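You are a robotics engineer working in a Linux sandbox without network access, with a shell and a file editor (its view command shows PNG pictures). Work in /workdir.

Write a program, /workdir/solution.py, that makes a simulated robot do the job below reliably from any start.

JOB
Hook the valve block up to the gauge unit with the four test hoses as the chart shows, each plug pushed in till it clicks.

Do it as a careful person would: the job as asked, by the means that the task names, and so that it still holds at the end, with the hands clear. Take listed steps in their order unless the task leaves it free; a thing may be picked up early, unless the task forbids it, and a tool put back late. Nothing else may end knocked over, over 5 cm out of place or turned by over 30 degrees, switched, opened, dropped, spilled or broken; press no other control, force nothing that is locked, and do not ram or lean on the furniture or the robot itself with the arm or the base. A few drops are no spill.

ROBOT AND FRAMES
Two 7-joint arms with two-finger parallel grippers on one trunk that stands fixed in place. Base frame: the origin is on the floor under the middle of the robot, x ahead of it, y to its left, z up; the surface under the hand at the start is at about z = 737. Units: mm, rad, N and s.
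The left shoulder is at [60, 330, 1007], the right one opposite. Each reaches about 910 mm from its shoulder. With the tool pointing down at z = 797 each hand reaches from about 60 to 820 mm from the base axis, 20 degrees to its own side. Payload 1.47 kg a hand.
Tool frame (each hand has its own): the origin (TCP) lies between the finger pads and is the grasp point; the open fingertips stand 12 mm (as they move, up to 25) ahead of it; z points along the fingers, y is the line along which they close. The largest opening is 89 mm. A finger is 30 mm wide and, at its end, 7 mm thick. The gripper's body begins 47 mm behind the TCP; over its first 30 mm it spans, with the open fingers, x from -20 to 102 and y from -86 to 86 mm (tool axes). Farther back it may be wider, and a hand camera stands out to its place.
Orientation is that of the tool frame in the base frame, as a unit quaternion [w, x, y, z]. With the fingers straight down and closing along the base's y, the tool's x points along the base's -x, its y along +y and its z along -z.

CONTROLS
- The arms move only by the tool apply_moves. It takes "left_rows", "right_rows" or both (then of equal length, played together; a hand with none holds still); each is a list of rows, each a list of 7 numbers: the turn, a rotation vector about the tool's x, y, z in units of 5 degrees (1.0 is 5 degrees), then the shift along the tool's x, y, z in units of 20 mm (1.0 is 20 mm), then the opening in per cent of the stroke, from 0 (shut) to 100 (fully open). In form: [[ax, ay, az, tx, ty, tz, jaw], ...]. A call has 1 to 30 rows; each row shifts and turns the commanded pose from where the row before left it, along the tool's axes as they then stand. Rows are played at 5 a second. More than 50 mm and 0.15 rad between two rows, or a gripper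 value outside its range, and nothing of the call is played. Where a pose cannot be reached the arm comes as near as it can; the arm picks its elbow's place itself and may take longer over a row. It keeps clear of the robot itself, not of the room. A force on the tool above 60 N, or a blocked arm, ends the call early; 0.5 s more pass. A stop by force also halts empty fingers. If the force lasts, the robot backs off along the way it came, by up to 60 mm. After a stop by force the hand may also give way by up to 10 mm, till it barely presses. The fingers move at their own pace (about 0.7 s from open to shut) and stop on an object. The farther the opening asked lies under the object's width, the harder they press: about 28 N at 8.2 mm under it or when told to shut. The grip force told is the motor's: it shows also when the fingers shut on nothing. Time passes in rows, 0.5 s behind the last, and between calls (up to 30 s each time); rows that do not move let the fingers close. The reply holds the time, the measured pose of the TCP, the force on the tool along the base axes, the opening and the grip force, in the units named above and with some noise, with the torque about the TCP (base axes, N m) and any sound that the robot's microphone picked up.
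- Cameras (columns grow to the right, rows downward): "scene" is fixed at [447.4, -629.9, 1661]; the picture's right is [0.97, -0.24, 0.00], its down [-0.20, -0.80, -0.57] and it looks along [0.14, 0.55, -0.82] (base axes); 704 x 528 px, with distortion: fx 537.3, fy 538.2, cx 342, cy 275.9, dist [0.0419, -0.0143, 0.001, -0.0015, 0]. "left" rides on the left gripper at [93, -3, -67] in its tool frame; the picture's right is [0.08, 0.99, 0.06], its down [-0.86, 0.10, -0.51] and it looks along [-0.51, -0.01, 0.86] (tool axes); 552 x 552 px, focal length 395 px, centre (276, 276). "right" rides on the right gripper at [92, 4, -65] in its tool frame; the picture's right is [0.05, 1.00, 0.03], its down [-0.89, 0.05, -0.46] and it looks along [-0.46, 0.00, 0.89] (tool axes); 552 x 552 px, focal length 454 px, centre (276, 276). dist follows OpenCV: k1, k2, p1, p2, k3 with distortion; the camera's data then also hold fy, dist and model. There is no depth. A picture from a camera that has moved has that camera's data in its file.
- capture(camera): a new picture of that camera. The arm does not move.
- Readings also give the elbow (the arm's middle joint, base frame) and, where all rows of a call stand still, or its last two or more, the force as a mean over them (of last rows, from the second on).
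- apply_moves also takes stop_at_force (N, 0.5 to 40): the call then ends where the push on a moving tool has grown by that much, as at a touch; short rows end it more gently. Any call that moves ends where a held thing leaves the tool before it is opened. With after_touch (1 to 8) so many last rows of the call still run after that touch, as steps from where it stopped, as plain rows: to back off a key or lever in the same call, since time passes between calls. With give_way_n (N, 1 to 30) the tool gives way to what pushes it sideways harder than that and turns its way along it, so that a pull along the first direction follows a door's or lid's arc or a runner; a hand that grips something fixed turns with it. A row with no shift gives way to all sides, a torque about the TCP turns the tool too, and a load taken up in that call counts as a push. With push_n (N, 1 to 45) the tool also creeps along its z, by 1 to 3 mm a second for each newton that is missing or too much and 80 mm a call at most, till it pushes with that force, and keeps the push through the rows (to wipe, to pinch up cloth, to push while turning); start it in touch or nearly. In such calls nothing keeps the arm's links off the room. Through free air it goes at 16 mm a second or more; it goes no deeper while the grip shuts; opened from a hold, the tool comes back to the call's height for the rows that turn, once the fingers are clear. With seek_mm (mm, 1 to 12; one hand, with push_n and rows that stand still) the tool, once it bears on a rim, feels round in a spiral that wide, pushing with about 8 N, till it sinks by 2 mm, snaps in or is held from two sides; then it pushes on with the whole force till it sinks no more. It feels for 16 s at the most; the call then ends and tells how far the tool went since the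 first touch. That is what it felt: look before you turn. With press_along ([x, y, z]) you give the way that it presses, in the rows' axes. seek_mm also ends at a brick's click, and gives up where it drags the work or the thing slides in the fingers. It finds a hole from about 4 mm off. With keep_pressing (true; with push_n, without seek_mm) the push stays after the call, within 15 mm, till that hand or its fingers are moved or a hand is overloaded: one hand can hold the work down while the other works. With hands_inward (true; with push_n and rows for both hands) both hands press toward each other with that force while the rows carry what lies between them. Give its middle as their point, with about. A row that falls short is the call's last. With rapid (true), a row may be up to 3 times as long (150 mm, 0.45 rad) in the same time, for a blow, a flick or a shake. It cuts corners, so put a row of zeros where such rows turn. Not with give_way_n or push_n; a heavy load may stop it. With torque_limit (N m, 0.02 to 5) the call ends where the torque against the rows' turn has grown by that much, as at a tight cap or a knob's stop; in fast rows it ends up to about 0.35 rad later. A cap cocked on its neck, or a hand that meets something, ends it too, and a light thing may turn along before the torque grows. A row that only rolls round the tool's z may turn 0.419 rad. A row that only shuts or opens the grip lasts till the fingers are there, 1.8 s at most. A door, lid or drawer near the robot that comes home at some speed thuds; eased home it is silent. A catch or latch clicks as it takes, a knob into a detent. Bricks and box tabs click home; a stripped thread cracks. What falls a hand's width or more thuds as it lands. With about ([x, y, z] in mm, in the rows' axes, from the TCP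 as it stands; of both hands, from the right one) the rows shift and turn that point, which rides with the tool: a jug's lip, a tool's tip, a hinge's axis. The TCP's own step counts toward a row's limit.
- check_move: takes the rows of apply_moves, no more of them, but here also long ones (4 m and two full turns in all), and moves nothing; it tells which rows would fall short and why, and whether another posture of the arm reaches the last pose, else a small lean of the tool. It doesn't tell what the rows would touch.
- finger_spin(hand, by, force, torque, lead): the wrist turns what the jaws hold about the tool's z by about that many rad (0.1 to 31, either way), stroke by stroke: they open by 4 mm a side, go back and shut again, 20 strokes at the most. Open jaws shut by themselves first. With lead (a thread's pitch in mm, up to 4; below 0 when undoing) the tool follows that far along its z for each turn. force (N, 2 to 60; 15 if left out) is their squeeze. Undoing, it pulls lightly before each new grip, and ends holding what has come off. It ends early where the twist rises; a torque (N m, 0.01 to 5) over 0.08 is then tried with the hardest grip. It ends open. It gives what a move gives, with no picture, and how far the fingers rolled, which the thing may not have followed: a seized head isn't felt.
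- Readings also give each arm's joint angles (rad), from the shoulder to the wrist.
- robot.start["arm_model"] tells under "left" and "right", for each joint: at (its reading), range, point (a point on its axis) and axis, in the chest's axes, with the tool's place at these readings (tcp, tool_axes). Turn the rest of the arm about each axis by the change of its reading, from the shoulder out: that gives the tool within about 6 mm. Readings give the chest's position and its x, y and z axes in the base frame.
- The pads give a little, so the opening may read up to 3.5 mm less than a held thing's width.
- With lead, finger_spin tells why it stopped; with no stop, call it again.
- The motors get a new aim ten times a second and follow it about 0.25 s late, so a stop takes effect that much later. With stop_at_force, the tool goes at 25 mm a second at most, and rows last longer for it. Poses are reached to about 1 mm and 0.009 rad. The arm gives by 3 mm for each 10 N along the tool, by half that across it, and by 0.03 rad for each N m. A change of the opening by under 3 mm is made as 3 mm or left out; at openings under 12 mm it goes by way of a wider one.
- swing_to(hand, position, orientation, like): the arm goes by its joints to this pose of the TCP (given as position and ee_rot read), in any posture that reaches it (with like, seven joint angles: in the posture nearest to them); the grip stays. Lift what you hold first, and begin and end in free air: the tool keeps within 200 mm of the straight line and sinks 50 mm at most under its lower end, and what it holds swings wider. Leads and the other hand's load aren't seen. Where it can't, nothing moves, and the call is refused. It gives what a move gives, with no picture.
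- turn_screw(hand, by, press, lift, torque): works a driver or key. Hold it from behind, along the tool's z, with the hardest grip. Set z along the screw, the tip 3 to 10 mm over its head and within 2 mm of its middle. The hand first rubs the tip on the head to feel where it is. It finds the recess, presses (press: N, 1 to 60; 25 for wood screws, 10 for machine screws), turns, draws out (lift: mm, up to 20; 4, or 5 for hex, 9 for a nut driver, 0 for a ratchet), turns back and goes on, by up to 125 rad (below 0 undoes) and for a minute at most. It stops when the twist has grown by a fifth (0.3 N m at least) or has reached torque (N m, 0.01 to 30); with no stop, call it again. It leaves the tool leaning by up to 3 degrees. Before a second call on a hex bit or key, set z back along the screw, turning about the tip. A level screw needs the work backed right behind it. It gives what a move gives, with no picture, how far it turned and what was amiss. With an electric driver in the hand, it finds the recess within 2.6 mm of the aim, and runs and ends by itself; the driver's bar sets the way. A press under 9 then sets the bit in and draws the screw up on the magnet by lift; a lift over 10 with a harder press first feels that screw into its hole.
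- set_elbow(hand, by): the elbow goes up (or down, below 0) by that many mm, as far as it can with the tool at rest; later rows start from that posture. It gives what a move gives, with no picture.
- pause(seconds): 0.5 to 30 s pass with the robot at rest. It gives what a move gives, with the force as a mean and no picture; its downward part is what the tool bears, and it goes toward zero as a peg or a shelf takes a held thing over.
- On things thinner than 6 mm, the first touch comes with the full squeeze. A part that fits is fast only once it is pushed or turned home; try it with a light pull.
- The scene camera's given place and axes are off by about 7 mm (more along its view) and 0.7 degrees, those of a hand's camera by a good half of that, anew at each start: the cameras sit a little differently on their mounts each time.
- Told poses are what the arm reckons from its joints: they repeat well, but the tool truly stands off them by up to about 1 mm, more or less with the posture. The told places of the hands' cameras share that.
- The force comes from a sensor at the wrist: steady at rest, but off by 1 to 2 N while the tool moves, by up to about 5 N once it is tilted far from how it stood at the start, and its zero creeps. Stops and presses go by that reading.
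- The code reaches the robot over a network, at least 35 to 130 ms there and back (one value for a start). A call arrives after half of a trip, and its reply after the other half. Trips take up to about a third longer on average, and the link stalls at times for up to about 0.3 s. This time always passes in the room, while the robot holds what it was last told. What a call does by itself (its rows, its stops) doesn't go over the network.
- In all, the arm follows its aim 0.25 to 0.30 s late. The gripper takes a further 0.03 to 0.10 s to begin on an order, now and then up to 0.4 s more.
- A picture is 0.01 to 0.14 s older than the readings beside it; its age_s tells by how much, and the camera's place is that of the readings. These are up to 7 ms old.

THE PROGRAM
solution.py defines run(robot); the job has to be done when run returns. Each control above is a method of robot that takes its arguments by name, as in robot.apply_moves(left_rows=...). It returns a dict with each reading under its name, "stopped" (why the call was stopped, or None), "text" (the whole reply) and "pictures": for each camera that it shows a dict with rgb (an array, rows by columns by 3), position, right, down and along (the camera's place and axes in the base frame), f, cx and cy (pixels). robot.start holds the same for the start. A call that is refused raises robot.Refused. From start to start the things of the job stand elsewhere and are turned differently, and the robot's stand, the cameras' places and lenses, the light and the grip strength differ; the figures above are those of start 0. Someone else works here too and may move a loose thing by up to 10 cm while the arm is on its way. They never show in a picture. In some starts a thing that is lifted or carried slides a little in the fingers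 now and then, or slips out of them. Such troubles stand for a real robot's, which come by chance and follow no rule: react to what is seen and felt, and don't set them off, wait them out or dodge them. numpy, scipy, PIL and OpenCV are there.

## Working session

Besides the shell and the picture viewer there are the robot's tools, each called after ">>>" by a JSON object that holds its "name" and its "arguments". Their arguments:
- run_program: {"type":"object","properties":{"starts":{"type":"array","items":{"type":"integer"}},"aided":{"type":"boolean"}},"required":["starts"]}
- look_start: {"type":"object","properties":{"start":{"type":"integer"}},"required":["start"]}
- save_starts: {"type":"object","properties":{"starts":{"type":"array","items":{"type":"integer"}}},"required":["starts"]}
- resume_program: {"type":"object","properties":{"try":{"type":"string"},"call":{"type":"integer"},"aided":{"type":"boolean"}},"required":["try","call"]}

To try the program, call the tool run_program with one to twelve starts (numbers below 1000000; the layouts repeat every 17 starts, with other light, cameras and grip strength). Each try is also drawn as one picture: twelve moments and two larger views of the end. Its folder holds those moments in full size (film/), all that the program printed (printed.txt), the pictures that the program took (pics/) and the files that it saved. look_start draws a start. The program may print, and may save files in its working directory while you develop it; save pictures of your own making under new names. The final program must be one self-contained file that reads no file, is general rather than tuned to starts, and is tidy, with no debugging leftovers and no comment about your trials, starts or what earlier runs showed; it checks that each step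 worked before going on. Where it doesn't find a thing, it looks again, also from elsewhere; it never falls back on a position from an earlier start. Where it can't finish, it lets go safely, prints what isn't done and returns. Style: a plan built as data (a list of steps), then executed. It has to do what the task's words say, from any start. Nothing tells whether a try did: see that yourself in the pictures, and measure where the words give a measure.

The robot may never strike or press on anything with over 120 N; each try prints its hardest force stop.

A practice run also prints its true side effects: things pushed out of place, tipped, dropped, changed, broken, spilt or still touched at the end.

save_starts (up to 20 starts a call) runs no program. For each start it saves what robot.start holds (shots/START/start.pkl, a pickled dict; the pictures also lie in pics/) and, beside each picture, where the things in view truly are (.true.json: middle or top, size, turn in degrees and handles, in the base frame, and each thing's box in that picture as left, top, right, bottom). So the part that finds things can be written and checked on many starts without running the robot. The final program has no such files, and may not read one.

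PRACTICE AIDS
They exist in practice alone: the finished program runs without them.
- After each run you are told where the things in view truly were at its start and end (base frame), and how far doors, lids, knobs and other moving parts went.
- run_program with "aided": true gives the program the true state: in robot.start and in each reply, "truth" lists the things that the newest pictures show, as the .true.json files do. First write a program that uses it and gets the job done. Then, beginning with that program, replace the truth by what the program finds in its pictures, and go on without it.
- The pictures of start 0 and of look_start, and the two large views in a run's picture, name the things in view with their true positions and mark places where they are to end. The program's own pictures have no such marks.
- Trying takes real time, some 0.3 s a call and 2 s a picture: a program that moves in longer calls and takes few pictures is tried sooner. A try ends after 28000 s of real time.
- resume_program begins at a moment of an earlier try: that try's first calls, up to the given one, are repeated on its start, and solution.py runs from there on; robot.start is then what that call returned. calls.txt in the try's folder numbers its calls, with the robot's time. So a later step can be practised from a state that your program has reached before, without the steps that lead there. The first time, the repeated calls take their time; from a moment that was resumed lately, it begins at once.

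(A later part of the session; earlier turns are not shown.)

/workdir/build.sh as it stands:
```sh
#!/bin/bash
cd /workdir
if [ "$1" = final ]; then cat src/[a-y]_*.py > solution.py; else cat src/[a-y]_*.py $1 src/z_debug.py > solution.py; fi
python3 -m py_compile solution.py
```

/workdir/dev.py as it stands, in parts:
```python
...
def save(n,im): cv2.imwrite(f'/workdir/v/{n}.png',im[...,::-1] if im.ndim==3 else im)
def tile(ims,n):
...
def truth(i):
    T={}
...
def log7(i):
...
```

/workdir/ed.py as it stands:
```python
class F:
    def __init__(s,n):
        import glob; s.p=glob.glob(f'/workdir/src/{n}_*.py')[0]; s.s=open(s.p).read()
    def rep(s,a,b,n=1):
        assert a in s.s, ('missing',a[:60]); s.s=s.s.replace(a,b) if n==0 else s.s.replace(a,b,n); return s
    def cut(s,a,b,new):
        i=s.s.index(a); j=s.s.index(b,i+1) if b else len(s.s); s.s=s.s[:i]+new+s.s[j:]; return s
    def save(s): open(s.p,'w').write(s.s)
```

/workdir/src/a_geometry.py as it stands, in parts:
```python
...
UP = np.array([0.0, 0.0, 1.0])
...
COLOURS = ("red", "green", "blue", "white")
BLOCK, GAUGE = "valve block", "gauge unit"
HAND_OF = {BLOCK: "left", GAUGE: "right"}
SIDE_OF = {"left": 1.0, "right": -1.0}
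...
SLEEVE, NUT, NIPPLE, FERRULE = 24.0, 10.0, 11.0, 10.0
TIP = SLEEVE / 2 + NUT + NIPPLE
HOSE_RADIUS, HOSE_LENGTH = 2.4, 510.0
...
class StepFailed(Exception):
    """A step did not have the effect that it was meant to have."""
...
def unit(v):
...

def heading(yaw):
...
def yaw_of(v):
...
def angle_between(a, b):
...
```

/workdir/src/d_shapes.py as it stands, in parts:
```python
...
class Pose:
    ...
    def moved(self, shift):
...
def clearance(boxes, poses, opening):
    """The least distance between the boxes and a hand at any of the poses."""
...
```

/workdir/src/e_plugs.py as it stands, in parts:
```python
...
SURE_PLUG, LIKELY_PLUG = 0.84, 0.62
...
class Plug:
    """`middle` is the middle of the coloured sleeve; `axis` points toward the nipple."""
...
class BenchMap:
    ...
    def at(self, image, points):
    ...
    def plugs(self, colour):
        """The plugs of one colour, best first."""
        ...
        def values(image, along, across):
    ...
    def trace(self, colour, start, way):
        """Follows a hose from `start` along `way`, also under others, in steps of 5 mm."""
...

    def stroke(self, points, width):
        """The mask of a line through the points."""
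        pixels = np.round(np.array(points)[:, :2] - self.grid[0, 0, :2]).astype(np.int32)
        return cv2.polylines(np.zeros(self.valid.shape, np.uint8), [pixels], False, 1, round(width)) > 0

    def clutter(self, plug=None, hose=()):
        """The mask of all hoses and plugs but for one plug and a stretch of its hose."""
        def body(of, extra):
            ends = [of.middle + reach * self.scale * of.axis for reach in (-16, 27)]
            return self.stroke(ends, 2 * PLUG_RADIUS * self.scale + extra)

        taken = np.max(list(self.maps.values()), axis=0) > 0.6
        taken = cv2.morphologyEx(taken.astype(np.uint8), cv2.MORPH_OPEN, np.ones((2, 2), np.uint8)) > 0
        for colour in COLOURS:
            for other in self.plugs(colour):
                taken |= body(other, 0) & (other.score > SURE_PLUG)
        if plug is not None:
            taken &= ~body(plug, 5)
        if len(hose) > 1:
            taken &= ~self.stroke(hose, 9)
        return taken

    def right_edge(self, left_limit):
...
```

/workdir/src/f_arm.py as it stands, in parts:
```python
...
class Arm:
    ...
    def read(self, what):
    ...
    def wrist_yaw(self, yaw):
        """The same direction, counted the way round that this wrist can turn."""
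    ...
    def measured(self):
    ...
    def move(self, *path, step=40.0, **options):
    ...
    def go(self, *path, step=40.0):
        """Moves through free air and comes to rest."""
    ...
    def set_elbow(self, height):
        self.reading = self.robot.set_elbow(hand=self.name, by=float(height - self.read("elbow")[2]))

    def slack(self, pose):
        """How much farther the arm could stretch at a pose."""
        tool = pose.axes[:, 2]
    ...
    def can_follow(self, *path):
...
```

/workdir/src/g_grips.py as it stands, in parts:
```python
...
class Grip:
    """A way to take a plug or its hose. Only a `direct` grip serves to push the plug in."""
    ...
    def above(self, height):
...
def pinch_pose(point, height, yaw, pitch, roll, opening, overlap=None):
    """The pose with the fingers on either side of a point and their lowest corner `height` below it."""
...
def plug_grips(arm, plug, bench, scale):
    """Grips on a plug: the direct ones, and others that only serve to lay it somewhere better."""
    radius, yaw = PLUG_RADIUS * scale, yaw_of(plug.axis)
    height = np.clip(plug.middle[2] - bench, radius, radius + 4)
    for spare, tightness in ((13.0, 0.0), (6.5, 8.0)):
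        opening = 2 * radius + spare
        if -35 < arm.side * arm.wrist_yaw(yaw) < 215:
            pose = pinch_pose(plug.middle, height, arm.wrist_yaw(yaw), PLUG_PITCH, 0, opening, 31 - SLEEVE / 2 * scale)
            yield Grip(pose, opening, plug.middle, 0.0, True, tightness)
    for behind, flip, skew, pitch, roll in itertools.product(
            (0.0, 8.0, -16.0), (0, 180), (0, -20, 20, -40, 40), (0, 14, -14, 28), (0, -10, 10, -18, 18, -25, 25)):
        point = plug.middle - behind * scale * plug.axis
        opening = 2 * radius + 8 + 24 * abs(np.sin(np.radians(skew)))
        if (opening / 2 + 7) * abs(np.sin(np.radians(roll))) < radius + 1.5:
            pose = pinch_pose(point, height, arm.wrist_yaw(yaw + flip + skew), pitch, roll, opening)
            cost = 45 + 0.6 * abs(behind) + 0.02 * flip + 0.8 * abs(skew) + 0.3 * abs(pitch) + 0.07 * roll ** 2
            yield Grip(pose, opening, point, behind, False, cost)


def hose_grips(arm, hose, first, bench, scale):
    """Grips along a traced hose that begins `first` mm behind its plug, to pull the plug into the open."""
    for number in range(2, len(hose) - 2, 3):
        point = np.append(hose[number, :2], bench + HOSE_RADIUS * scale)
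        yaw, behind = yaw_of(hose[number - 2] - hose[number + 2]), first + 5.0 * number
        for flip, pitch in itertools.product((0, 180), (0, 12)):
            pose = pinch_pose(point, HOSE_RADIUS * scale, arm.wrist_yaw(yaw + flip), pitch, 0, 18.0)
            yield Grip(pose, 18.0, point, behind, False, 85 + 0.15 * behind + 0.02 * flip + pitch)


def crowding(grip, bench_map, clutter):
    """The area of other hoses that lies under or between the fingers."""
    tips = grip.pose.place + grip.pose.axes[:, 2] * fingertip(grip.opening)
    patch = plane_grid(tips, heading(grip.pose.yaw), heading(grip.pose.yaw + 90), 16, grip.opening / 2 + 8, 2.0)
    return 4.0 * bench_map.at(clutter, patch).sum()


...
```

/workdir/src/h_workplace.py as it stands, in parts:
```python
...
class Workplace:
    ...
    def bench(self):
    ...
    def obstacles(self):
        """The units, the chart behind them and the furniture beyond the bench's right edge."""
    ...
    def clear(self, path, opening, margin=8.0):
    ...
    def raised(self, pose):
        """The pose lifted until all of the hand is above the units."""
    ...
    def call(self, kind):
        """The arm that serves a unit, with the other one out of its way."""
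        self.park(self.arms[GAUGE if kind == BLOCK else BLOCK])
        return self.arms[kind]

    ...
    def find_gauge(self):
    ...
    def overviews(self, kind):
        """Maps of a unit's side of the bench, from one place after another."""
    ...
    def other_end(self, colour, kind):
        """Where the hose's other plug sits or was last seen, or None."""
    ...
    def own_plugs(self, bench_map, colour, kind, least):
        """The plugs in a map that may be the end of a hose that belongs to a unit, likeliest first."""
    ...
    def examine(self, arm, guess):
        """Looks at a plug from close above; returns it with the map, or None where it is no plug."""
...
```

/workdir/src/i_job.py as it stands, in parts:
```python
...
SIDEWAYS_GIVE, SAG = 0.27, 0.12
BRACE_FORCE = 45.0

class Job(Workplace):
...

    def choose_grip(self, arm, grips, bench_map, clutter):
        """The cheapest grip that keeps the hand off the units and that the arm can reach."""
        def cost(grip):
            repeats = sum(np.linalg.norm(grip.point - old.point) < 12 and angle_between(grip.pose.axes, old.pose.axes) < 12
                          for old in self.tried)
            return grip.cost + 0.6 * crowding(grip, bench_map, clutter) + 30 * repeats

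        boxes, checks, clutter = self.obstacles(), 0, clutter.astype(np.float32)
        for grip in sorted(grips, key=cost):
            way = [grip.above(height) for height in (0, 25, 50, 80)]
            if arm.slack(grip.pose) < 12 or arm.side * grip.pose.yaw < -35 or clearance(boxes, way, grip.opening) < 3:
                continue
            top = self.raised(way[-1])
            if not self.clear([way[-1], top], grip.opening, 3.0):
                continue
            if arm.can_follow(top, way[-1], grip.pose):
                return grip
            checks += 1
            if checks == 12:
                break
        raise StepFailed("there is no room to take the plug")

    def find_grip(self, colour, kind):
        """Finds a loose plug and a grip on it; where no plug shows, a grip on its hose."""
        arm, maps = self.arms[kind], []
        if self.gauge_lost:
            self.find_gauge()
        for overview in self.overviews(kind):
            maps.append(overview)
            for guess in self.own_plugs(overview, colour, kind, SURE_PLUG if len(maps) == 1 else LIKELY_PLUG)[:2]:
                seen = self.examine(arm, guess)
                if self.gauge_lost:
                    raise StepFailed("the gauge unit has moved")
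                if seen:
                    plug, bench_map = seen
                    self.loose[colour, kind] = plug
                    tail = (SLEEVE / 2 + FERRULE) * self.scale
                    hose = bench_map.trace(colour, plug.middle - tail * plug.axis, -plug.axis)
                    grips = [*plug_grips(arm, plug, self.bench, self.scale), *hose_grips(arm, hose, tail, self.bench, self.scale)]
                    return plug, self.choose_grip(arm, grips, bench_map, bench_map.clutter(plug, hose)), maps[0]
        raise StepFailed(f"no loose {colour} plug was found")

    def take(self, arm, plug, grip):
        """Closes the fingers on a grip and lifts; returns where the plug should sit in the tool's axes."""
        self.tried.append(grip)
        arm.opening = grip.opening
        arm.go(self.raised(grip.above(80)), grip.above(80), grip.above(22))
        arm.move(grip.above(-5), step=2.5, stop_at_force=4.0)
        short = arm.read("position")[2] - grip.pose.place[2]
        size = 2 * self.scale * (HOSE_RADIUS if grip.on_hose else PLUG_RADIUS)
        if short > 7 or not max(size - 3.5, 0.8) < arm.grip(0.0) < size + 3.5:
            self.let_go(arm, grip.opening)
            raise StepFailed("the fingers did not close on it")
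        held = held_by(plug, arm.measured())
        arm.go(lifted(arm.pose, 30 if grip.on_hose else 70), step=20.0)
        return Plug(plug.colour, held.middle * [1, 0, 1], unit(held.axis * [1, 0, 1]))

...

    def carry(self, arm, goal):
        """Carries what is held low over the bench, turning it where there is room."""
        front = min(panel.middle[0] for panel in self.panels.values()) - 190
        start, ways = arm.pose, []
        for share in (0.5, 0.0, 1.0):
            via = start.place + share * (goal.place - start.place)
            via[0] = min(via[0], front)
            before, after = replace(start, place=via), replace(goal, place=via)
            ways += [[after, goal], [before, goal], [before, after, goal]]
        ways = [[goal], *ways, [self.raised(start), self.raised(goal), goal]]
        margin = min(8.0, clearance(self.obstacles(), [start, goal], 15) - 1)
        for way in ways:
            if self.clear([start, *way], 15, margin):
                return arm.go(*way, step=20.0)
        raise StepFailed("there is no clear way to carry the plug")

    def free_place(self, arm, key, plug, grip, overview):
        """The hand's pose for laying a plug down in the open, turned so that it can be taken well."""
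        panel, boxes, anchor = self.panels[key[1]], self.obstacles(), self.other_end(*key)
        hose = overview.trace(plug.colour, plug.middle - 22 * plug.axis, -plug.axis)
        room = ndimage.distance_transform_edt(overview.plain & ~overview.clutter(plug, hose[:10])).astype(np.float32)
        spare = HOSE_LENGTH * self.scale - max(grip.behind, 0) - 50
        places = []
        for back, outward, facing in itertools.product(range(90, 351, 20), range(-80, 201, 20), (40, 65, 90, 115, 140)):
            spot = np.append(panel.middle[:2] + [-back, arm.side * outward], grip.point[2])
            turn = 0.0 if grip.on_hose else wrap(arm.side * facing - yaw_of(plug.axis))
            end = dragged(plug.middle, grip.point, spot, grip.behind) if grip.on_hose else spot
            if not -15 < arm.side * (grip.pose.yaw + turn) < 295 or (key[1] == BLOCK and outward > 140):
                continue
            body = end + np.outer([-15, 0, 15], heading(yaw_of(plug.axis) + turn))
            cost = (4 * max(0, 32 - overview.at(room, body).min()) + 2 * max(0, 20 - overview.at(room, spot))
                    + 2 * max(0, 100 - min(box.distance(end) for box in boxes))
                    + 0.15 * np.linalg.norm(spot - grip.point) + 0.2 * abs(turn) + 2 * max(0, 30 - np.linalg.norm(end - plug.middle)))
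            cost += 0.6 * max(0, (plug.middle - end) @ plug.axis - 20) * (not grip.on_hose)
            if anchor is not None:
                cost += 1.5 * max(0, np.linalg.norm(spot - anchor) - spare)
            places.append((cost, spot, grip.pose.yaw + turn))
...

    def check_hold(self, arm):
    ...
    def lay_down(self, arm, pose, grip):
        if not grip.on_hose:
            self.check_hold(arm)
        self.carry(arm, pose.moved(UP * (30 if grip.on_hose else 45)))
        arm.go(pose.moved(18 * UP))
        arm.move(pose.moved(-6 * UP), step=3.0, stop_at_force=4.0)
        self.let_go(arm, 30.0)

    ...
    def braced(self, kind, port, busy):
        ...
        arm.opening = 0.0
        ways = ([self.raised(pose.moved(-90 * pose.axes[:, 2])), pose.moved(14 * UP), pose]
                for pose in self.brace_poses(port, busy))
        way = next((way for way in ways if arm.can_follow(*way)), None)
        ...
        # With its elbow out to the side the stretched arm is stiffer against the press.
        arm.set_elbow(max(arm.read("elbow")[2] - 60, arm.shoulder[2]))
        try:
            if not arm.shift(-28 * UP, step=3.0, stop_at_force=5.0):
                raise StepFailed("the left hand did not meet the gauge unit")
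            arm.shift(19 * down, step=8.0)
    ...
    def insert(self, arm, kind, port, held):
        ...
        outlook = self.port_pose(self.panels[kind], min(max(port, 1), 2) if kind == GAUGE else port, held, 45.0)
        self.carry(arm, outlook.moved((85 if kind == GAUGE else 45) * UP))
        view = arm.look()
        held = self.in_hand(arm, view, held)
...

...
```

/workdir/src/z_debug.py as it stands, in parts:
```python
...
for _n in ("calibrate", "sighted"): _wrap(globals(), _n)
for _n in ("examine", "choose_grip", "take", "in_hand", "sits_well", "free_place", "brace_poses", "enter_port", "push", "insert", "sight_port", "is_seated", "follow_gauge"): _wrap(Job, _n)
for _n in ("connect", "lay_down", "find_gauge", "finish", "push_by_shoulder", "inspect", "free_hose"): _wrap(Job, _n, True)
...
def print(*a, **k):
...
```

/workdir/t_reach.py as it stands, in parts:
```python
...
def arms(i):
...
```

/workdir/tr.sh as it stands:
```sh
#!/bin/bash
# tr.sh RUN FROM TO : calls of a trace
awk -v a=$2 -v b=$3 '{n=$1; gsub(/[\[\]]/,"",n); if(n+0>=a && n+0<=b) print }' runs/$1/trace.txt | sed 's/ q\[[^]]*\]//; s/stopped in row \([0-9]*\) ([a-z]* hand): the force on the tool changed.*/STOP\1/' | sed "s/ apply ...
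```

View /workdir/runs/019_start1/film.png

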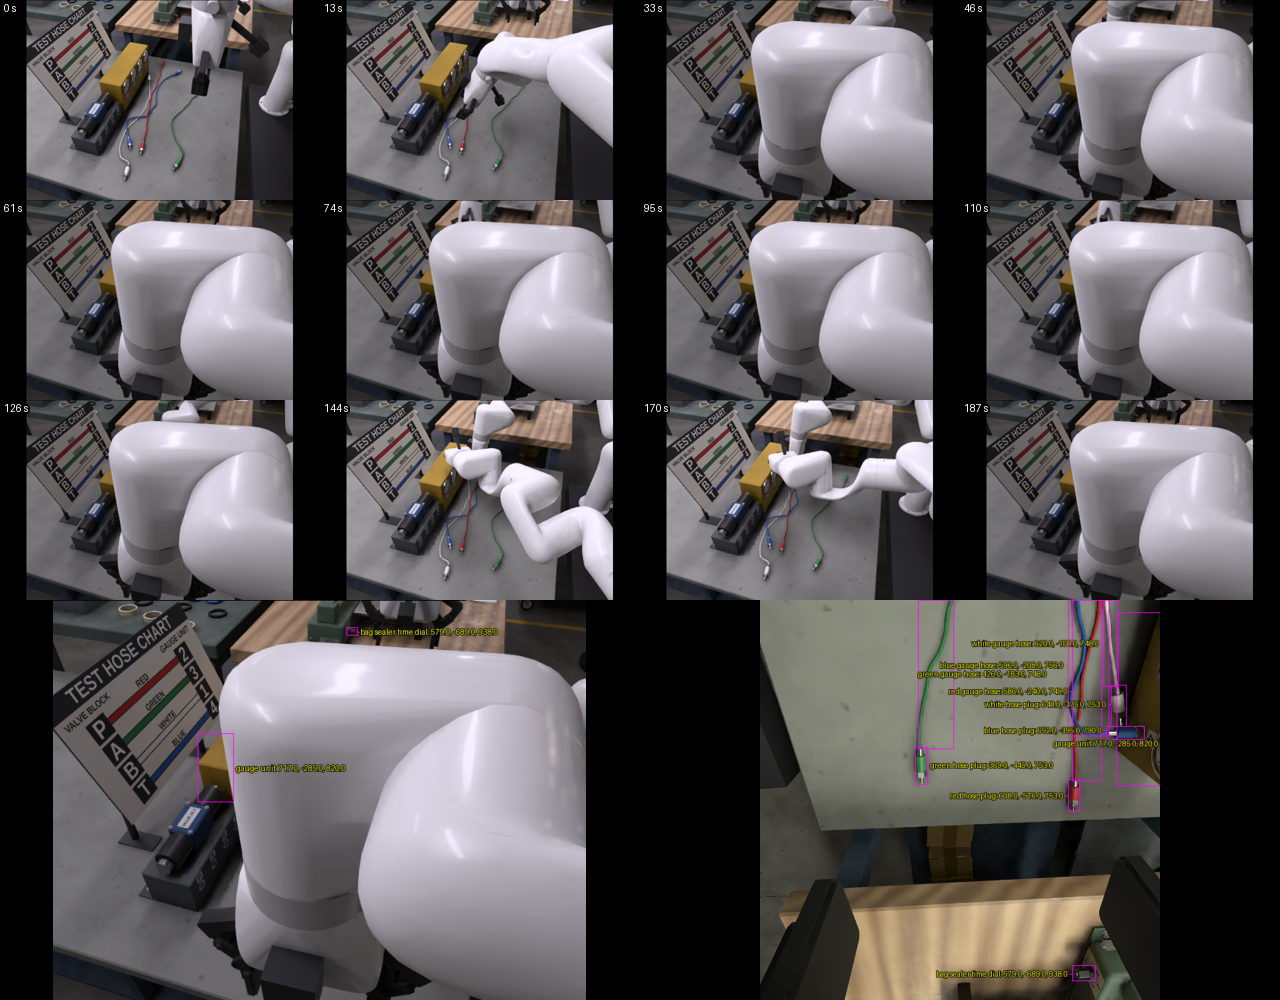

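```bash
cd /workdir && ./tr.sh 019_start1 43 56; echo; grep -n -i "stopp" runs/019_start15/trace.txt | grep -v "changed" | cut -c1-260; ./tr.sh 019_start15 113 150 | grep -v "^\["
```

```text
  43 pic left
[43] >> connect (# white gauge unit 0)
  44 t65 l n1 [504.6 28.3 1109.9] F[0.4 0.3 -0.8] w88.7 e1296
  45 t67 l n8 [419.5 330.4 1095.0] F[-0.2 0.1 -0.1] w88.7 e1297
  46 t69 r n4 [499.2 -314.1 1114.6] F[-0.2 -0.1 -1.5] w88.7 e1282
  47 pic right
  48 t71 r n7 [632.6 -369.6 962.3] F[0.0 -0.6 -1.3] w88.7 e1210
  49 pic right
[49] == examine (Plug(white [ 638.2 -363.7  752.1] ax[ 28. -96.   1.] s0.90) #49)
  50 check every row is in reach
[50] == choose_grip Grip(Pose([ 622.4 -354.   778.8] [-73.6  28.   25. ]) w23 b8 RELAY c102)
  51 t79 r n18 [616.5 -352.9 798.7] F[-0.5 -0.6 1.5] w22.8 e1233
  52 t81 r n11 [620.9 -352.2 778.9] F[-0.4 -0.8 1.9] w22.8 e1219 STOP10
  53 t83 r n3 [620.9 -352.2 778.9] F[-0.3 -0.7 1.9] w0.0 e1219
  54 t85 r n3 [620.9 -352.2 778.9] F[-0.4 -0.7 1.8] w22.8 e1219
  55 t86 r n5 [604.6 -357.1 856.9] F[-0.4 -0.8 1.5] w22.8 e1266
[55] !! take StepFailed('the fingers did not close on it')
[55] !! connect StepFailed('the fingers did not close on it')
  56 t88 r n3 [604.6 -357.1 856.9] F[-0.3 -0.8 1.5] w27.9 e1266

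89:  74 t111 set_e l n0 [762.8, -92.7, 907.1] F[-2.5, -1.3, 7.2] w0.4 e1010 q[ 0.7  1.5 -1.4  0.7  2.7  1.5 -1.6] stopped (left hand): the force on the tool passed its limit at 60 N (the readings are from after the stop); th
  113 t167 r n8 [604.1 -360.3 810.8] F[0.3 0.1 0.0] w15.1 e1259
  114 check every row is in reach
  115 t172 l n20 [684.1 -302.6 919.3] F[0.4 0.1 -0.4] w0.0 e1042
  116 t174 set_e l n0 [684.1 -302.5 919.7] F[0.2 -0.1 -0.5] w0.0 e1013
  117 t176 l n10 [684.2 -303.0 907.0] F[0.3 0.1 0.2] w0.0 e1007 STOP7
  118 t177 l n3 [683.5 -301.9 906.4] F[2.5 -0.8 20.0] w0.0 e1008
  119 t178 l n1 [683.3 -301.7 906.2] F[5.0 -3.2 24.7] w0.0 e1008
  120 t180 pause l n0 [683.1 -301.6 906.0] F[8.2 -4.9 39.6] w0.0 e1009
  121 pic right
  122 t181 r n4 [612.7 -362.1 796.4] F[0.4 0.3 0.1] w14.8 e1251 L[683.1 -301.6 906.0][8.1 -5.0 39.5]
  123 t182 r n1 [613.1 -362.3 795.9] F[0.3 0.3 -0.1] w14.8 e1250 L[683.1 -301.6 906.0][8.1 -5.1 39.2]
  124 t183 r n1 [615.4 -362.8 796.1] F[0.5 0.5 0.2] w14.8 e1250 L[683.1 -301.6 906.0][8.2 -5.0 39.5]
  125 t184 r n1 [618.2 -362.9 796.1] F[-1.0 1.6 0.7] w14.8 e1248 L[683.1 -301.6 906.0][8.4 -5.2 39.2]
  126 t185 r n1 [619.5 -363.1 796.1] F[-3.9 2.1 0.5] w14.8 e1248 L[683.1 -301.6 906.0][8.3 -5.4 39.4]
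  127 t186 r n1 [620.6 -363.2 796.1] F[-6.7 1.9 0.4] w14.8 e1248 L[683.1 -301.6 906.0][8.6 -5.4 39.6]
  128 t186 r n1 [622.9 -363.8 796.3] F[-10.9 2.3 1.4] w14.8 e1247 L[683.1 -301.6 906.0][8.2 -4.7 39.5]
  129 t187 r n1 [623.7 -364.1 796.4] F[-13.2 2.3 2.1] w14.8 e1247 L[683.1 -301.6 906.0][9.1 -5.4 39.6]
  130 t188 r n1 [625.0 -364.3 796.7] F[-19.9 3.5 5.1] w14.8 e1246 L[683.1 -301.6 906.0][9.4 -5.9 39.1]
  131 t189 r n1 [626.2 -364.6 797.6] F[-18.0 3.6 1.9] w14.8 e1245 L[683.1 -301.6 906.0][9.3 -5.9 38.8]
  132 t190 r n1 [626.7 -364.8 797.7] F[-23.6 4.9 4.5] w14.8 e1245 L[683.1 -301.6 906.0][9.3 -5.7 39.2]
  133 t190 r n1 [628.8 -365.4 797.7] F[-20.9 5.2 1.4] w15.1 e1244 L[683.4 -301.6 906.0][9.8 -6.1 39.6]
  134 t191 r n1 [631.4 -366.1 798.3] F[-24.3 5.8 1.6] w15.1 e1242 heard: snap L[683.8 -301.2 905.7][13.3 -8.3 38.7]
  135 t192 r n1 [631.6 -366.0 798.2] F[2.5 2.1 -2.3] w15.1 e1243 L[683.8 -301.2 905.7][11.0 -6.9 39.4]
  136 t193 r n3 [630.3 -366.8 798.9] F[0.3 0.1 0.3] w28.1 e1243 L[683.7 -301.2 905.7][11.2 -6.5 39.4]
  137 t194 r n3 [615.4 -362.9 818.7] F[0.6 0.0 0.3] w28.1 e1257 L[683.7 -301.2 905.7][11.0 -6.5 39.3]
  138 t196 l n4 [688.9 -306.7 936.4] F[0.7 -0.1 -0.5] w0.0 e1015
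  139 t198 l n4 [649.0 -225.4 944.7] F[0.1 -0.3 -0.5] w0.0 e1085
  140 t198 l n1 [648.9 -225.9 944.6] F[0.2 -0.3 -0.5] w0.0 e1085
  141 t202 l n16 [418.1 329.8 1141.2] F[0.2 -0.2 -0.1] w88.8 e1219
  142 t207 swing l n0 [419.4 329.6 1141.5] F[0.5 -0.4 -0.2] w88.8 e1298
  143 t208 r n3 [576.6 -354.0 868.2] F[0.6 0.0 0.4] w28.1 e1285
  144 t209 r n3 [577.7 -353.5 948.2] F[0.6 0.2 0.6] w28.1 e1295
  145 t211 r n5 [630.2 -253.2 1049.6] F[0.3 0.1 0.4] w88.3 e1237
  146 pic right
  147 t212 r n1 [630.3 -253.5 1049.4] F[0.3 0.1 0.3] w88.3 e1237
  148 t215 r n11 [420.0 -328.8 1140.9] F[0.6 0.3 0.4] w88.3 e1299
  149 t216 swing r n0 [420.9 -329.8 1141.3] F[1.0 0.0 0.5] w88.3 e1284
```

```bash
cd /workdir && grep -E "^  (7[0-9]) " runs/019_start15/trace.txt | cut -c1-420; grep -h "set_e" runs/019_*/trace.txt | cut -c1-150; grep -B1 -h "set_e" runs/019_*/trace.txt | grep apply | cut -c1-150
```

```text
  70 pic right
  71 t103 apply r n7 [651.4, -130.2, 810.3] F[0.3, 0.1, 0.4] w15.1 e1150 q[ 2.7 -1.  -2.1  1.6 -1.1  1.1 -2. ]
  72 check every row is in reach
  73 t109 apply l n18 [759.2, -104.1, 919.7] F[0.3, -0.2, -0.3] w0.0 e1058 q[ 0.3  1.2 -0.   0.7  1.4  1.1 -1.8]
  74 t111 set_e l n0 [762.8, -92.7, 907.1] F[-2.5, -1.3, 7.2] w0.4 e1010 q[ 0.7  1.5 -1.4  0.7  2.7  1.5 -1.6] stopped (left hand): the force on the tool passed its limit at 60 N (the readings are from after the stop); th
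  75 t112 apply l n10 [763.1, -92.6, 907.0] F[0.3, 0.0, -0.5] w0.0 e1010 q[ 0.7  1.5 -1.4  0.7  2.7  1.5 -1.6] stopped in row 3 (left hand): the force on the tool changed by as much as was asked; the commanded pose now li
  76 t114 apply l n3 [761.8, -92.5, 906.4] F[4.3, -2.5, 20.9] w0.0 e1010 q[ 0.7  1.5 -1.4  0.8  2.7  1.5 -1.6]
  77 t114 apply l n1 [761.5, -92.4, 906.3] F[4.7, -2.3, 27.6] w0.0 e1009 q[ 0.7  1.5 -1.4  0.8  2.7  1.5 -1.6]
  78 t116 pause l n0 [761.3, -91.7, 905.9] F[8.4, -4.2, 41.3] w0.0 e1009 q[ 0.7  1.5 -1.4  0.8  2.7  1.5 -1.7]
  79 pic right
  86 t146 set_e l n0 [678.8, -311.6, 929.9] F[2.0, 0.0, -2.0] w0.0 e1013 q[ 1.2  1.5 -1.3  0.7  2.4  0.6 -1.2]
  68 t108 set_e l n0 [752.7, -30.8, 927.3] F[-0.2, -0.2, 0.3] w0.0 e1028 q[ 0.6  1.5 -1.4  0.9  2.6  1.8 -1.7]
  108 t172 set_e l n0 [687.0, -211.5, 926.0] F[-0.4, 0.6, -0.4] w0.0 e1045 q[ 1.   1.4 -1.3  0.9  2.4  1.4 -1.5]
  74 t111 set_e l n0 [762.8, -92.7, 907.1] F[-2.5, -1.3, 7.2] w0.4 e1010 q[ 0.7  1.5 -1.4  0.7  2.7  1.5 -1.6] stopped (left hand): the force on the t
  116 t174 set_e l n0 [684.1, -302.5, 919.7] F[0.2, -0.1, -0.5] w0.0 e1013 q[ 1.1  1.5 -1.3  0.7  2.5  0.7 -1.4]
  53 t81 set_e l n0 [758.3, -6.3, 919.9] F[-0.2, -0.2, 0.4] w0.0 e1058 q[ 0.7  1.3 -1.3  1.   2.3  1.7 -1.7]
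  101 t150 set_e l n0 [767.8, -183.7, 920.3] F[-0.5, -0.2, 0.5] w0.0 e1010 q[ 1.   1.6 -1.6  0.8  2.5  1.  -1.2]
  72 t113 set_e l n0 [740.8, -3.5, 920.2] F[0.2, 0.3, -0.6] w0.0 e1012 q[ 2.8 -1.6 -1.6  1.  -0.6  1.  -1.2]
  113 t176 set_e l n0 [738.6, -208.8, 918.1] F[0.1, 0.1, -0.3] w0.0 e1009 q[ 1.   1.6 -1.6  0.8  2.6  1.1 -1.3]
  85 t144 apply l n20 [678.8, -311.6, 930.4] F[1.9, -0.2, -1.5] w0.0 e1040 q[ 0.8  1.3  0.   0.6  1.4  0.2 -1.4]
  67 t106 apply l n16 [752.8, -30.1, 926.3] F[-0.2, 0.4, 0.0] w0.0 e1085 q[ 0.3  1.1 -0.1  0.8  1.4  1.3 -1.9]
  107 t170 apply l n18 [687.5, -211.2, 925.6] F[-0.4, 0.5, 0.1] w0.0 e1101 q[ 0.6  1.1 -0.1  0.9  1.3  0.9 -1.7]
  73 t109 apply l n18 [759.2, -104.1, 919.7] F[0.3, -0.2, -0.3] w0.0 e1058 q[ 0.3  1.2 -0.   0.7  1.4  1.1 -1.8]
  115 t172 apply l n20 [684.1, -302.6, 919.3] F[0.4, 0.1, -0.4] w0.0 e1042 q[ 0.8  1.3  0.   0.6  1.4  0.3 -1.6]
  52 t79 apply l n16 [757.7, -6.3, 919.4] F[-0.2, 0.2, 0.4] w0.0 e1117 q[ 0.3  1.  -0.3  1.   1.4  1.2 -1.9]
  100 t148 apply l n19 [767.8, -183.4, 919.0] F[-0.7, 0.1, 0.3] w0.0 e1067 q[ 0.6  1.2 -0.2  0.7  1.3  0.5 -1.4]
  71 t112 apply l n15 [740.5, -4.0, 920.2] F[0.0, 0.3, -0.6] w0.0 e1057 q[ 2.8 -1.3 -1.9  1.  -0.1  0.9 -1.4]
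  112 t174 apply l n18 [739.5, -208.2, 917.6] F[0.4, 0.4, 0.0] w0.0 e1065 q[ 0.6  1.2 -0.1  0.7  1.3  0.6 -1.5]
```

```bash
cd /workdir; ls shots | tr '\n' ' '
cat t_fit.py | head -40
```

```text
0 1 10 11 12 13 14 15 16 17 18 19 2 3 4 5 6 7 8 9 from dev import *
import time,sys
exec(''.join(open(f'src/{n}.py').read() for n in ['a_geometry','b_ports','c_chart','d_shapes','e_plugs','f_arm','g_grips']))
def overlay(v,p,s,half=70,k=3):
    along, radius, arc, weight = np.repeat(RIMS, 9, axis=0).T
    pts=on_plug(v,p.middle[None],p.axis[None],s,along,radius,arc*np.tile(np.linspace(-1,1,9),len(RIMS)))
    c=v.project(p.middle); M=np.array([[-k,0,k*(c[0]+half)],[0,-k,k*(c[1]+half)]])
    im=cv2.warpAffine(v.rgb,M,(2*k*half,2*k*half),flags=cv2.INTER_CUBIC); im=(255*(im/255.)**.7).astype(np.uint8)
    for q in pts[0]: cv2.circle(im,tuple(np.round(M@np.r_[q,1]).astype(int)),1,(255,255,0),-1)
    return im
```

```bash
cd /workdir && python3 -c "
from dev import *
for i in (0,17,1,18,2,19):
    print(i,[(t['name'][:9],np.round(t['centre']).astype(int).tolist()) for t in truth(i) if 'white' in t['name'] or t['name']=='gauge unit' or 'red hose' in t['name']])
"
```

```text
0 [('red hose ', [569, 45, 744]), ('red hose ', [659, -443, 744]), ('white gau', [681, -119, 740]), ('white hos', [622, 146, 744]), ('white hos', [697, -389, 744])]
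17 [('red hose ', [569, 46, 744]), ('red hose ', [657, -447, 744]), ('white gau', [681, -119, 740]), ('white hos', [623, 146, 744]), ('white hos', [697, -390, 744])]
1 [('red hose ', [554, 34, 753]), ('red hose ', [608, -516, 753]), ('white gau', [618, -107, 748]), ('white hos', [576, 141, 753]), ('white hos', [641, -374, 753]), ('gauge uni', [717, -285, 820])]
18 [('red hose ', [554, 35, 753]), ('red hose ', [608, -516, 753]), ('white gau', [617, -106, 748]), ('white hos', [576, 146, 753]), ('white hos', [641, -374, 753])]
2 [('red hose ', [561, 210, 752]), ('red hose ', [564, -316, 752]), ('white gau', [617, -10, 749]), ('white hos', [676, 211, 753]), ('white hos', [654, -270, 752])]
19 [('red hose ', [569, 202, 752]), ('red hose ', [569, -304, 752]), ('white gau', [616, -14, 749]), ('white hos', [680, 175, 753]), ('white hos', [654, -267, 752]), ('gauge uni', [762, -137, 814])]
```

```bash
cd /workdir && python3 -c "
from dev import *
ims=[]
for i in (16,14):
    P,T=log7(i); ims+=[P[3]['rgb'],P[4]['rgb'],P[5]['rgb'][:,:]]
    print(i,[(t['name'][:9],np.round(t['centre']).astype(int).tolist()) for t in T if 'plug' in t['name'] or 'unit' in t['name']])
save('hard',tile(ims,3))
"
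```

```text
16 [('red hose ', [578, 122, 748]), ('red hose ', [629, -352, 748]), ('green hos', [548, 262, 748]), ('green hos', [539, -291, 748]), ('white hos', [172, 57, 741]), ('white hos', [678, -97, 748]), ('blue hose', [601, 74, 748]), ('blue hose', [716, -415, 748]), ('gauge uni', [775, -171, 814])]
14 [('red hose ', [661, 251, 740]), ('red hose ', [595, -228, 740]), ('green hos', [521, 195, 740]), ('green hos', [484, -307, 740]), ('white hos', [644, 153, 740]), ('white hos', [724, -397, 743]), ('blue hose', [558, 179, 740]), ('blue hose', [509, -359, 740]), ('gauge uni', [744, -186, 810])]
```

View /workdir/v/hard.png

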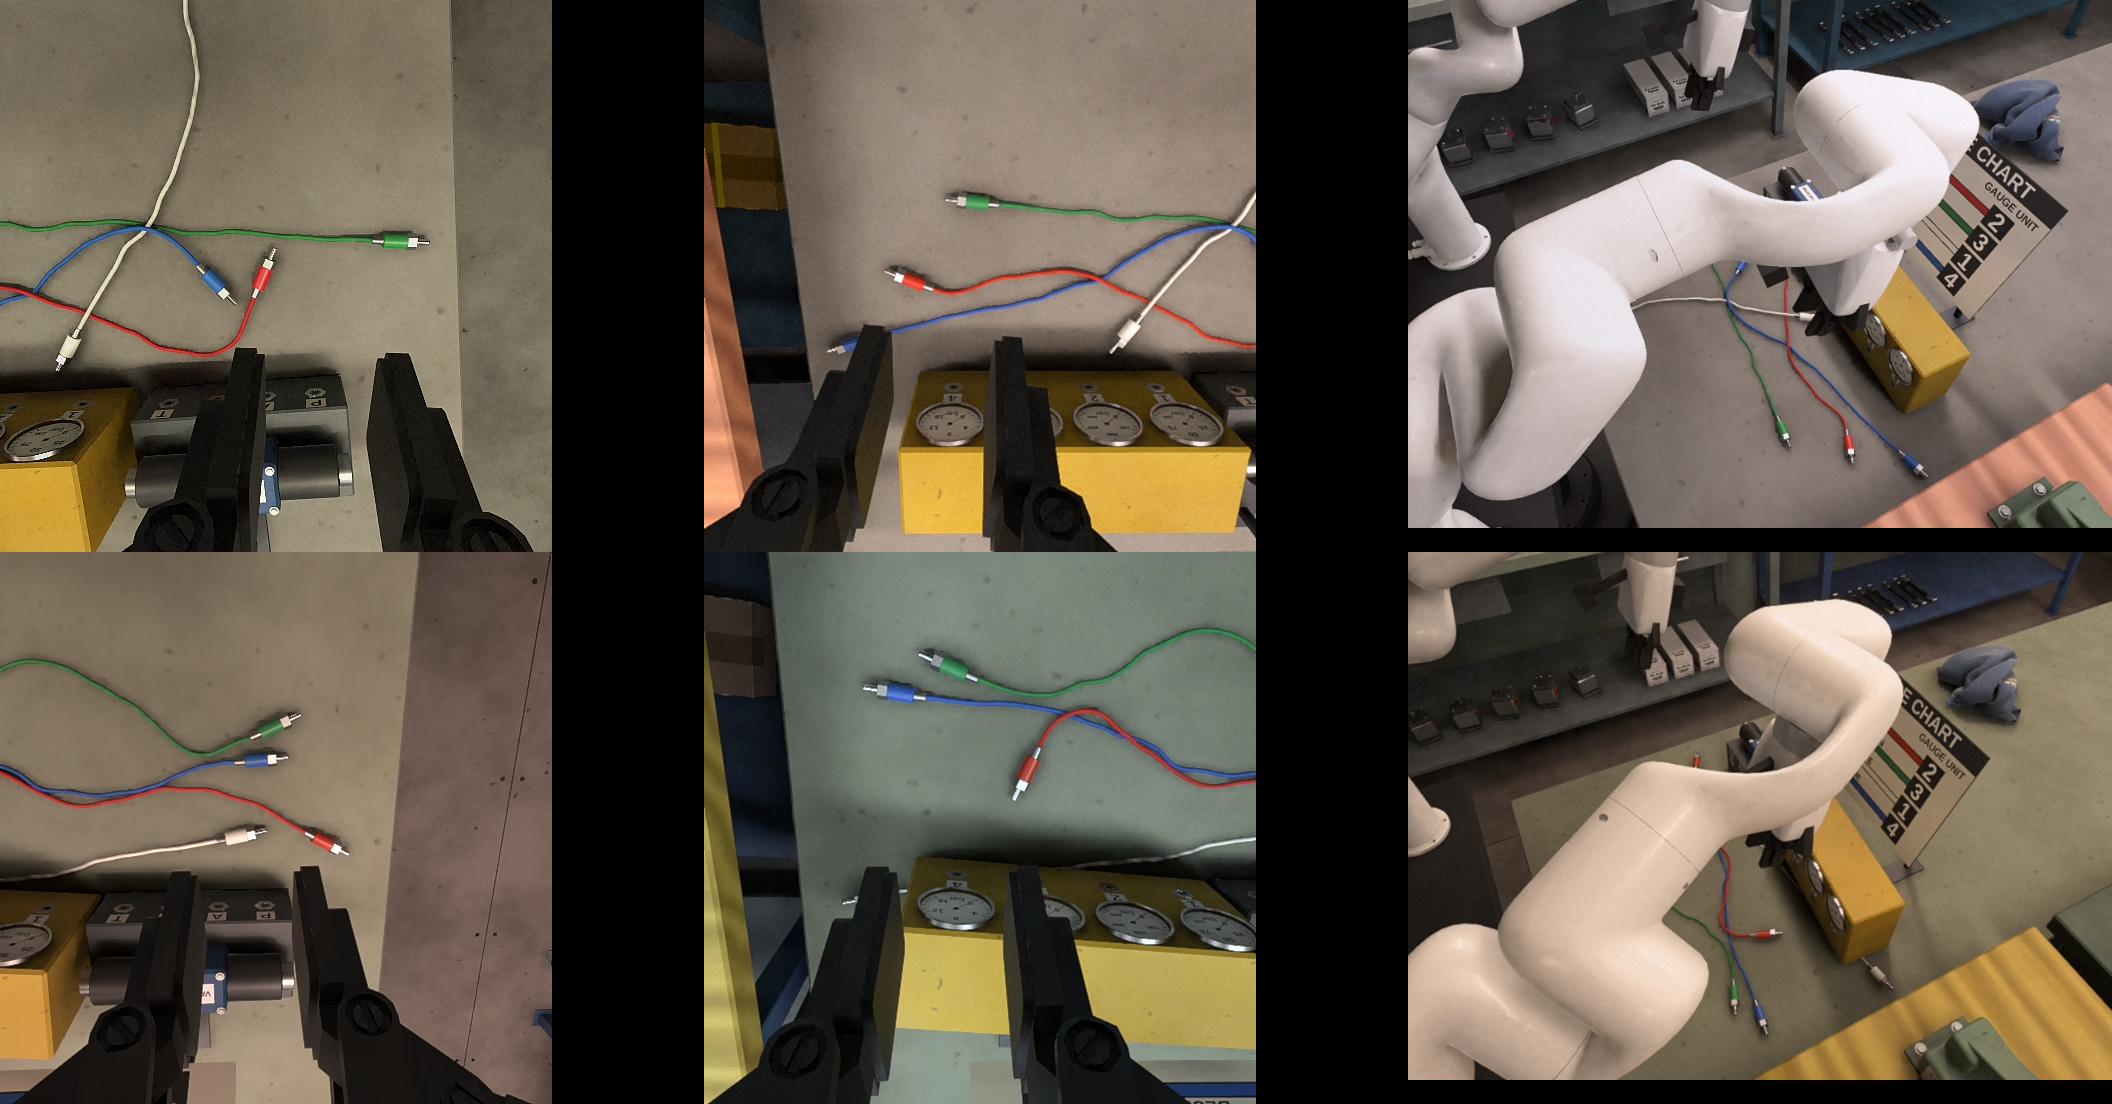

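```bash
cd /workdir && cat > e4.py <<'EOF'
from ed import F
F('f').rep('''by=float(height - self.read("elbow")[2]))
''','''by=float(height - self.read("elbow")[2]))
        if self.reading["stopped"]:
            self.pose = self.measured()
''').save()

F('e').rep('''    def stroke(self''','''    def longest_hose(self, colour):
        """The longest stretch of a hose that shows, wherever it begins."""
        share = cv2.GaussianBlur(self.maps[colour].astype(np.float32), (0, 0), 1.2)
        ways, stretches = np.array([heading(yaw) for yaw in range(0, 180, 10)]), []
        for _ in range(12):
            seed = self.grid[np.unravel_index(np.argmax(share), share.shape)]
            way = ways[np.argmax(self.at(share, seed + ways[:, None] * np.arange(-14.0, 15.0, 2.0)[:, None]).sum(-1))]
            stretches.append(np.concatenate([self.trace(colour, seed, way)[::-1], self.trace(colour, seed, -way)]))
            share[self.stroke(stretches[-1], 25)] = 0
        return max(stretches, key=len)

    def stroke(self''').rep('''        taken = np.max(list(self.maps.values()), axis=0) > 0.6
        taken = cv2.morphologyEx(taken.astype(np.uint8), cv2.MORPH_OPEN, np.ones((2, 2), np.uint8)) > 0
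        for colour in COLOURS:
            for other in self.plugs(colour):
                taken |= body(other, 0) & (other.score > SURE_PLUG)
        if plug is not None:
            taken &= ~body(plug, 5)
        if len(hose) > 1:
            taken &= ~self.stroke(hose, 9)
        return taken
''','''        own = body(plug, 5) | self.stroke([plug.middle, *hose], 9)
        taken = np.zeros_like(own)
        for colour, share in self.maps.items():
            mask = ndimage.binary_opening(share > 0.6, np.ones((2, 2)))
            for other in self.plugs(colour):
                mask |= body(other, 0) & (other.score > SURE_PLUG)
            # A plug's own metal parts look white.
            taken |= mask & ~own if colour in (plug.colour, "white") else mask
        return taken
''').rep("def clutter(self, plug=None, hose=()):","def clutter(self, plug, hose):").rep('''    def longest_hose''','''    def hose_of(self, plug):
        return self.trace(plug.colour, plug.middle - TAIL * self.scale * plug.axis, -plug.axis)

    def longest_hose''').save()
F('a').rep("TIP = SLEEVE / 2 + NUT + NIPPLE","TIP, TAIL = SLEEVE / 2 + NUT + NIPPLE, SLEEVE / 2 + FERRULE").save()

F('g').rep("(0, -20, 20, -40, 40), (0, 14, -14, 28), (0, -10, 10, -18, 18, -25, 25)","(0, -20, 20, -35, 35, -48, 48), (0, 14, -14, 28), (0, -10, 10, -17, 17)")\
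.rep("2 * radius + 8 + 24 * abs","2 * radius + 8 + 26 * abs")\
.cut("def hose_grips","def crowding",'''def hose_grips(arm, hose, bench, scale):
    """Grips along a hose that was traced from its plug on, to pull the plug into the open."""
    for number in range(2, min(len(hose) - 2, 70), 3):
        point = np.append(hose[number, :2], bench + HOSE_RADIUS * scale)
        yaw, behind = yaw_of(hose[number - 2] - hose[number + 2]), TAIL * scale + 5.0 * number
        for flip, (skew, pitch) in itertools.product((0, 180), ((0, 0), (0, 14), (25, 22), (-25, 22), (42, 32), (-42, 32))):
            opening = 18.0 + 0.15 * abs(skew)
            pose = pinch_pose(point, HOSE_RADIUS * scale, arm.wrist_yaw(yaw + flip + skew), pitch, 0, opening)
            yield Grip(pose, opening, point, behind, False, 80 + 0.25 * behind + 0.02 * flip + 0.6 * pitch + 0.4 * abs(skew))


''').save()

F('i').cut("    def choose_grip","    def take",'''    def choose_grip(self, arm, grips, bench_map, clutter):
        """The cheapest grip that keeps the hand off the units and that the arm can reach, or None."""
        def cost(grip):
            repeats = sum(np.linalg.norm(grip.point - old.point) < 12 and angle_between(grip.pose.axes, old.pose.axes) < 12
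                          for old in self.tried)
            return grip.cost + 0.6 * crowding(grip, bench_map, clutter) + 30 * repeats

        boxes, checks, clutter = self.obstacles(), 0, clutter.astype(np.float32)
        for grip in sorted(grips, key=cost):
            way = [grip.above(height) for height in (0, 25, 50, 80)]
            if arm.slack(grip.pose) < 12 or arm.side * grip.pose.yaw < -35 or clearance(boxes, way, grip.opening) < 3:
                continue
            top = self.raised(way[-1])
            if not self.clear([way[-1], top], grip.opening, 3.0):
                continue
            if arm.can_follow(top, way[-1], grip.pose):
                return grip
            checks += 1
            if checks == 20:
                break
        return None

    def grip_for(self, arm, plug, close_map, wide_map):
        """A grip on a plug, or else on its hose as near to it as there is room."""
        for bench_map in (close_map, wide_map):
            hose = bench_map.hose_of(plug)
            grips = list(hose_grips(arm, hose, self.bench, self.scale))
            if bench_map is close_map:
                grips += plug_grips(arm, plug, self.bench, self.scale)
            grip = self.choose_grip(arm, grips, bench_map, bench_map.clutter(plug, hose))
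            if grip:
                return grip
        return None

    def grip_on_hose(self, arm, key, maps):
        """A grip on the hose toward its loose end, for a plug that is out of sight or out of reach."""
        anchor = self.other_end(*key)
        if anchor is None:
            anchor = self.panels[OTHER[key[1]]].middle
        stretches = [(bench_map.longest_hose(key[0]), bench_map) for bench_map in maps]
        ends = [(hose[::way], bench_map) for hose, bench_map in stretches for way in (1, -1) if len(hose) > 30]
        for hose, bench_map in sorted(ends, key=lambda end: -np.linalg.norm(end[0][0] - anchor))[:len(ends) // 2]:
            axis = unit(hose[0] - hose[4])
            plug = Plug(key[0], hose[0] + TAIL * self.scale * axis, axis)
            grips = [grip for grip in hose_grips(arm, hose, self.bench, self.scale) if grip.behind > 70]
            grip = self.choose_grip(arm, grips, bench_map, bench_map.clutter(plug, hose))
            if grip:
                return plug, grip
        raise StepFailed(f"no loose {key[0]} plug was found that can be taken")

    def find_grip(self, colour, kind):
        """Looks from one place after another; returns a loose plug, a grip for it and a map of the bench."""
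        arm, maps, seen = self.arms[kind], [], None
        if self.gauge_lost:
            self.find_gauge()
        for overview in self.overviews(kind):
            maps.append(overview)
            guesses = [] if seen else self.own_plugs(overview, colour, kind, SURE_PLUG if len(maps) == 1 else LIKELY_PLUG)
            seen = seen or next(filter(None, (self.examine(arm, guess) for guess in guesses[:2])), None)
            if self.gauge_lost:
                raise StepFailed("the gauge unit has moved")
            if seen:
                self.loose[colour, kind] = seen[0]
                grip = self.grip_for(arm, *seen, overview)
                if grip:
                    return seen[0], grip, maps[0]
        return *self.grip_on_hose(arm, (colour, kind), maps), maps[0]

''').rep('''        hose = overview.trace(plug.colour, plug.middle - 22 * plug.axis, -plug.axis)
        room = ndimage.distance_transform_edt(overview.plain & ~overview.clutter(plug, hose[:10])).astype(np.float32)
''','''        free = overview.plain & ~overview.clutter(plug, overview.hose_of(plug)[:10 + int(grip.behind / 5)])
        room = ndimage.distance_transform_edt(free).astype(np.float32)
''').rep('''    def carry(self, arm, goal):
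        """Carries what is held low over the bench, turning it where there is room."""
''','''    def low_way(self, arm, goal):
        """A way to carry what is held low over the bench, turning it where there is room."""
''').rep("return arm.go(*way, step=20.0)","return way")\
.rep('''        if not grip.on_hose:
            self.check_hold(arm)
        self.carry(arm, pose.moved(UP * (30 if grip.on_hose else 45)))
        arm.go(pose.moved(18 * UP))
''','''        """Lays a plug down, or drags it by its hose for as long as that comes easily."""
        if not grip.on_hose:
            self.check_hold(arm)
            arm.go(*self.low_way(arm, pose.moved(45 * UP)), step=20.0)
        elif arm.move(*self.low_way(arm, pose.moved(30 * UP)), step=20.0, stop_at_force=DRAG_FORCE):
            pose = arm.pose.moved(UP * (pose.place - arm.pose.place))
        arm.go(pose.moved(18 * UP))
''').rep('''        self.carry(arm, outlook.moved((85 if kind == GAUGE else 45) * UP))
''','''        arm.go(*self.low_way(arm, outlook.moved((85 if kind == GAUGE else 45) * UP)), step=20.0)
''').rep("BRACE_FORCE = 45.0","BRACE_FORCE, DRAG_FORCE = 45.0, 9.0")\
.rep("pose.moved(14 * UP), pose]\n","pose.moved(50 * UP), pose]\n")\
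.rep('''arm.shoulder[2]))
        try:
''','''arm.shoulder[2]))
        arm.go(way[1], way[2].moved(14 * UP))
        try:
''').rep("for back, outward, facing in itertools.product(range(90, 351, 20), range(-80, 201, 20), (40, 65, 90, 115, 140)):",
"facings, inmost = ((0,), -280) if grip.on_hose else ((40, 65, 90, 115, 140), -80)\n        for back, outward, facing in itertools.product(range(90, 391, 20), range(inmost, 201, 20), facings):").save()
F('a').rep('HAND_OF =','OTHER = {BLOCK: GAUGE, GAUGE: BLOCK}\nHAND_OF =').save()
F('h').rep("GAUGE if kind == BLOCK else BLOCK","OTHER[kind]",0).save()
F('z').rep('"examine", ','"examine", "grip_on_hose", ').rep('"brace_poses", ','').save()
EOF
python3 e4.py && ./build.sh && echo ok
```

```text
ok
```

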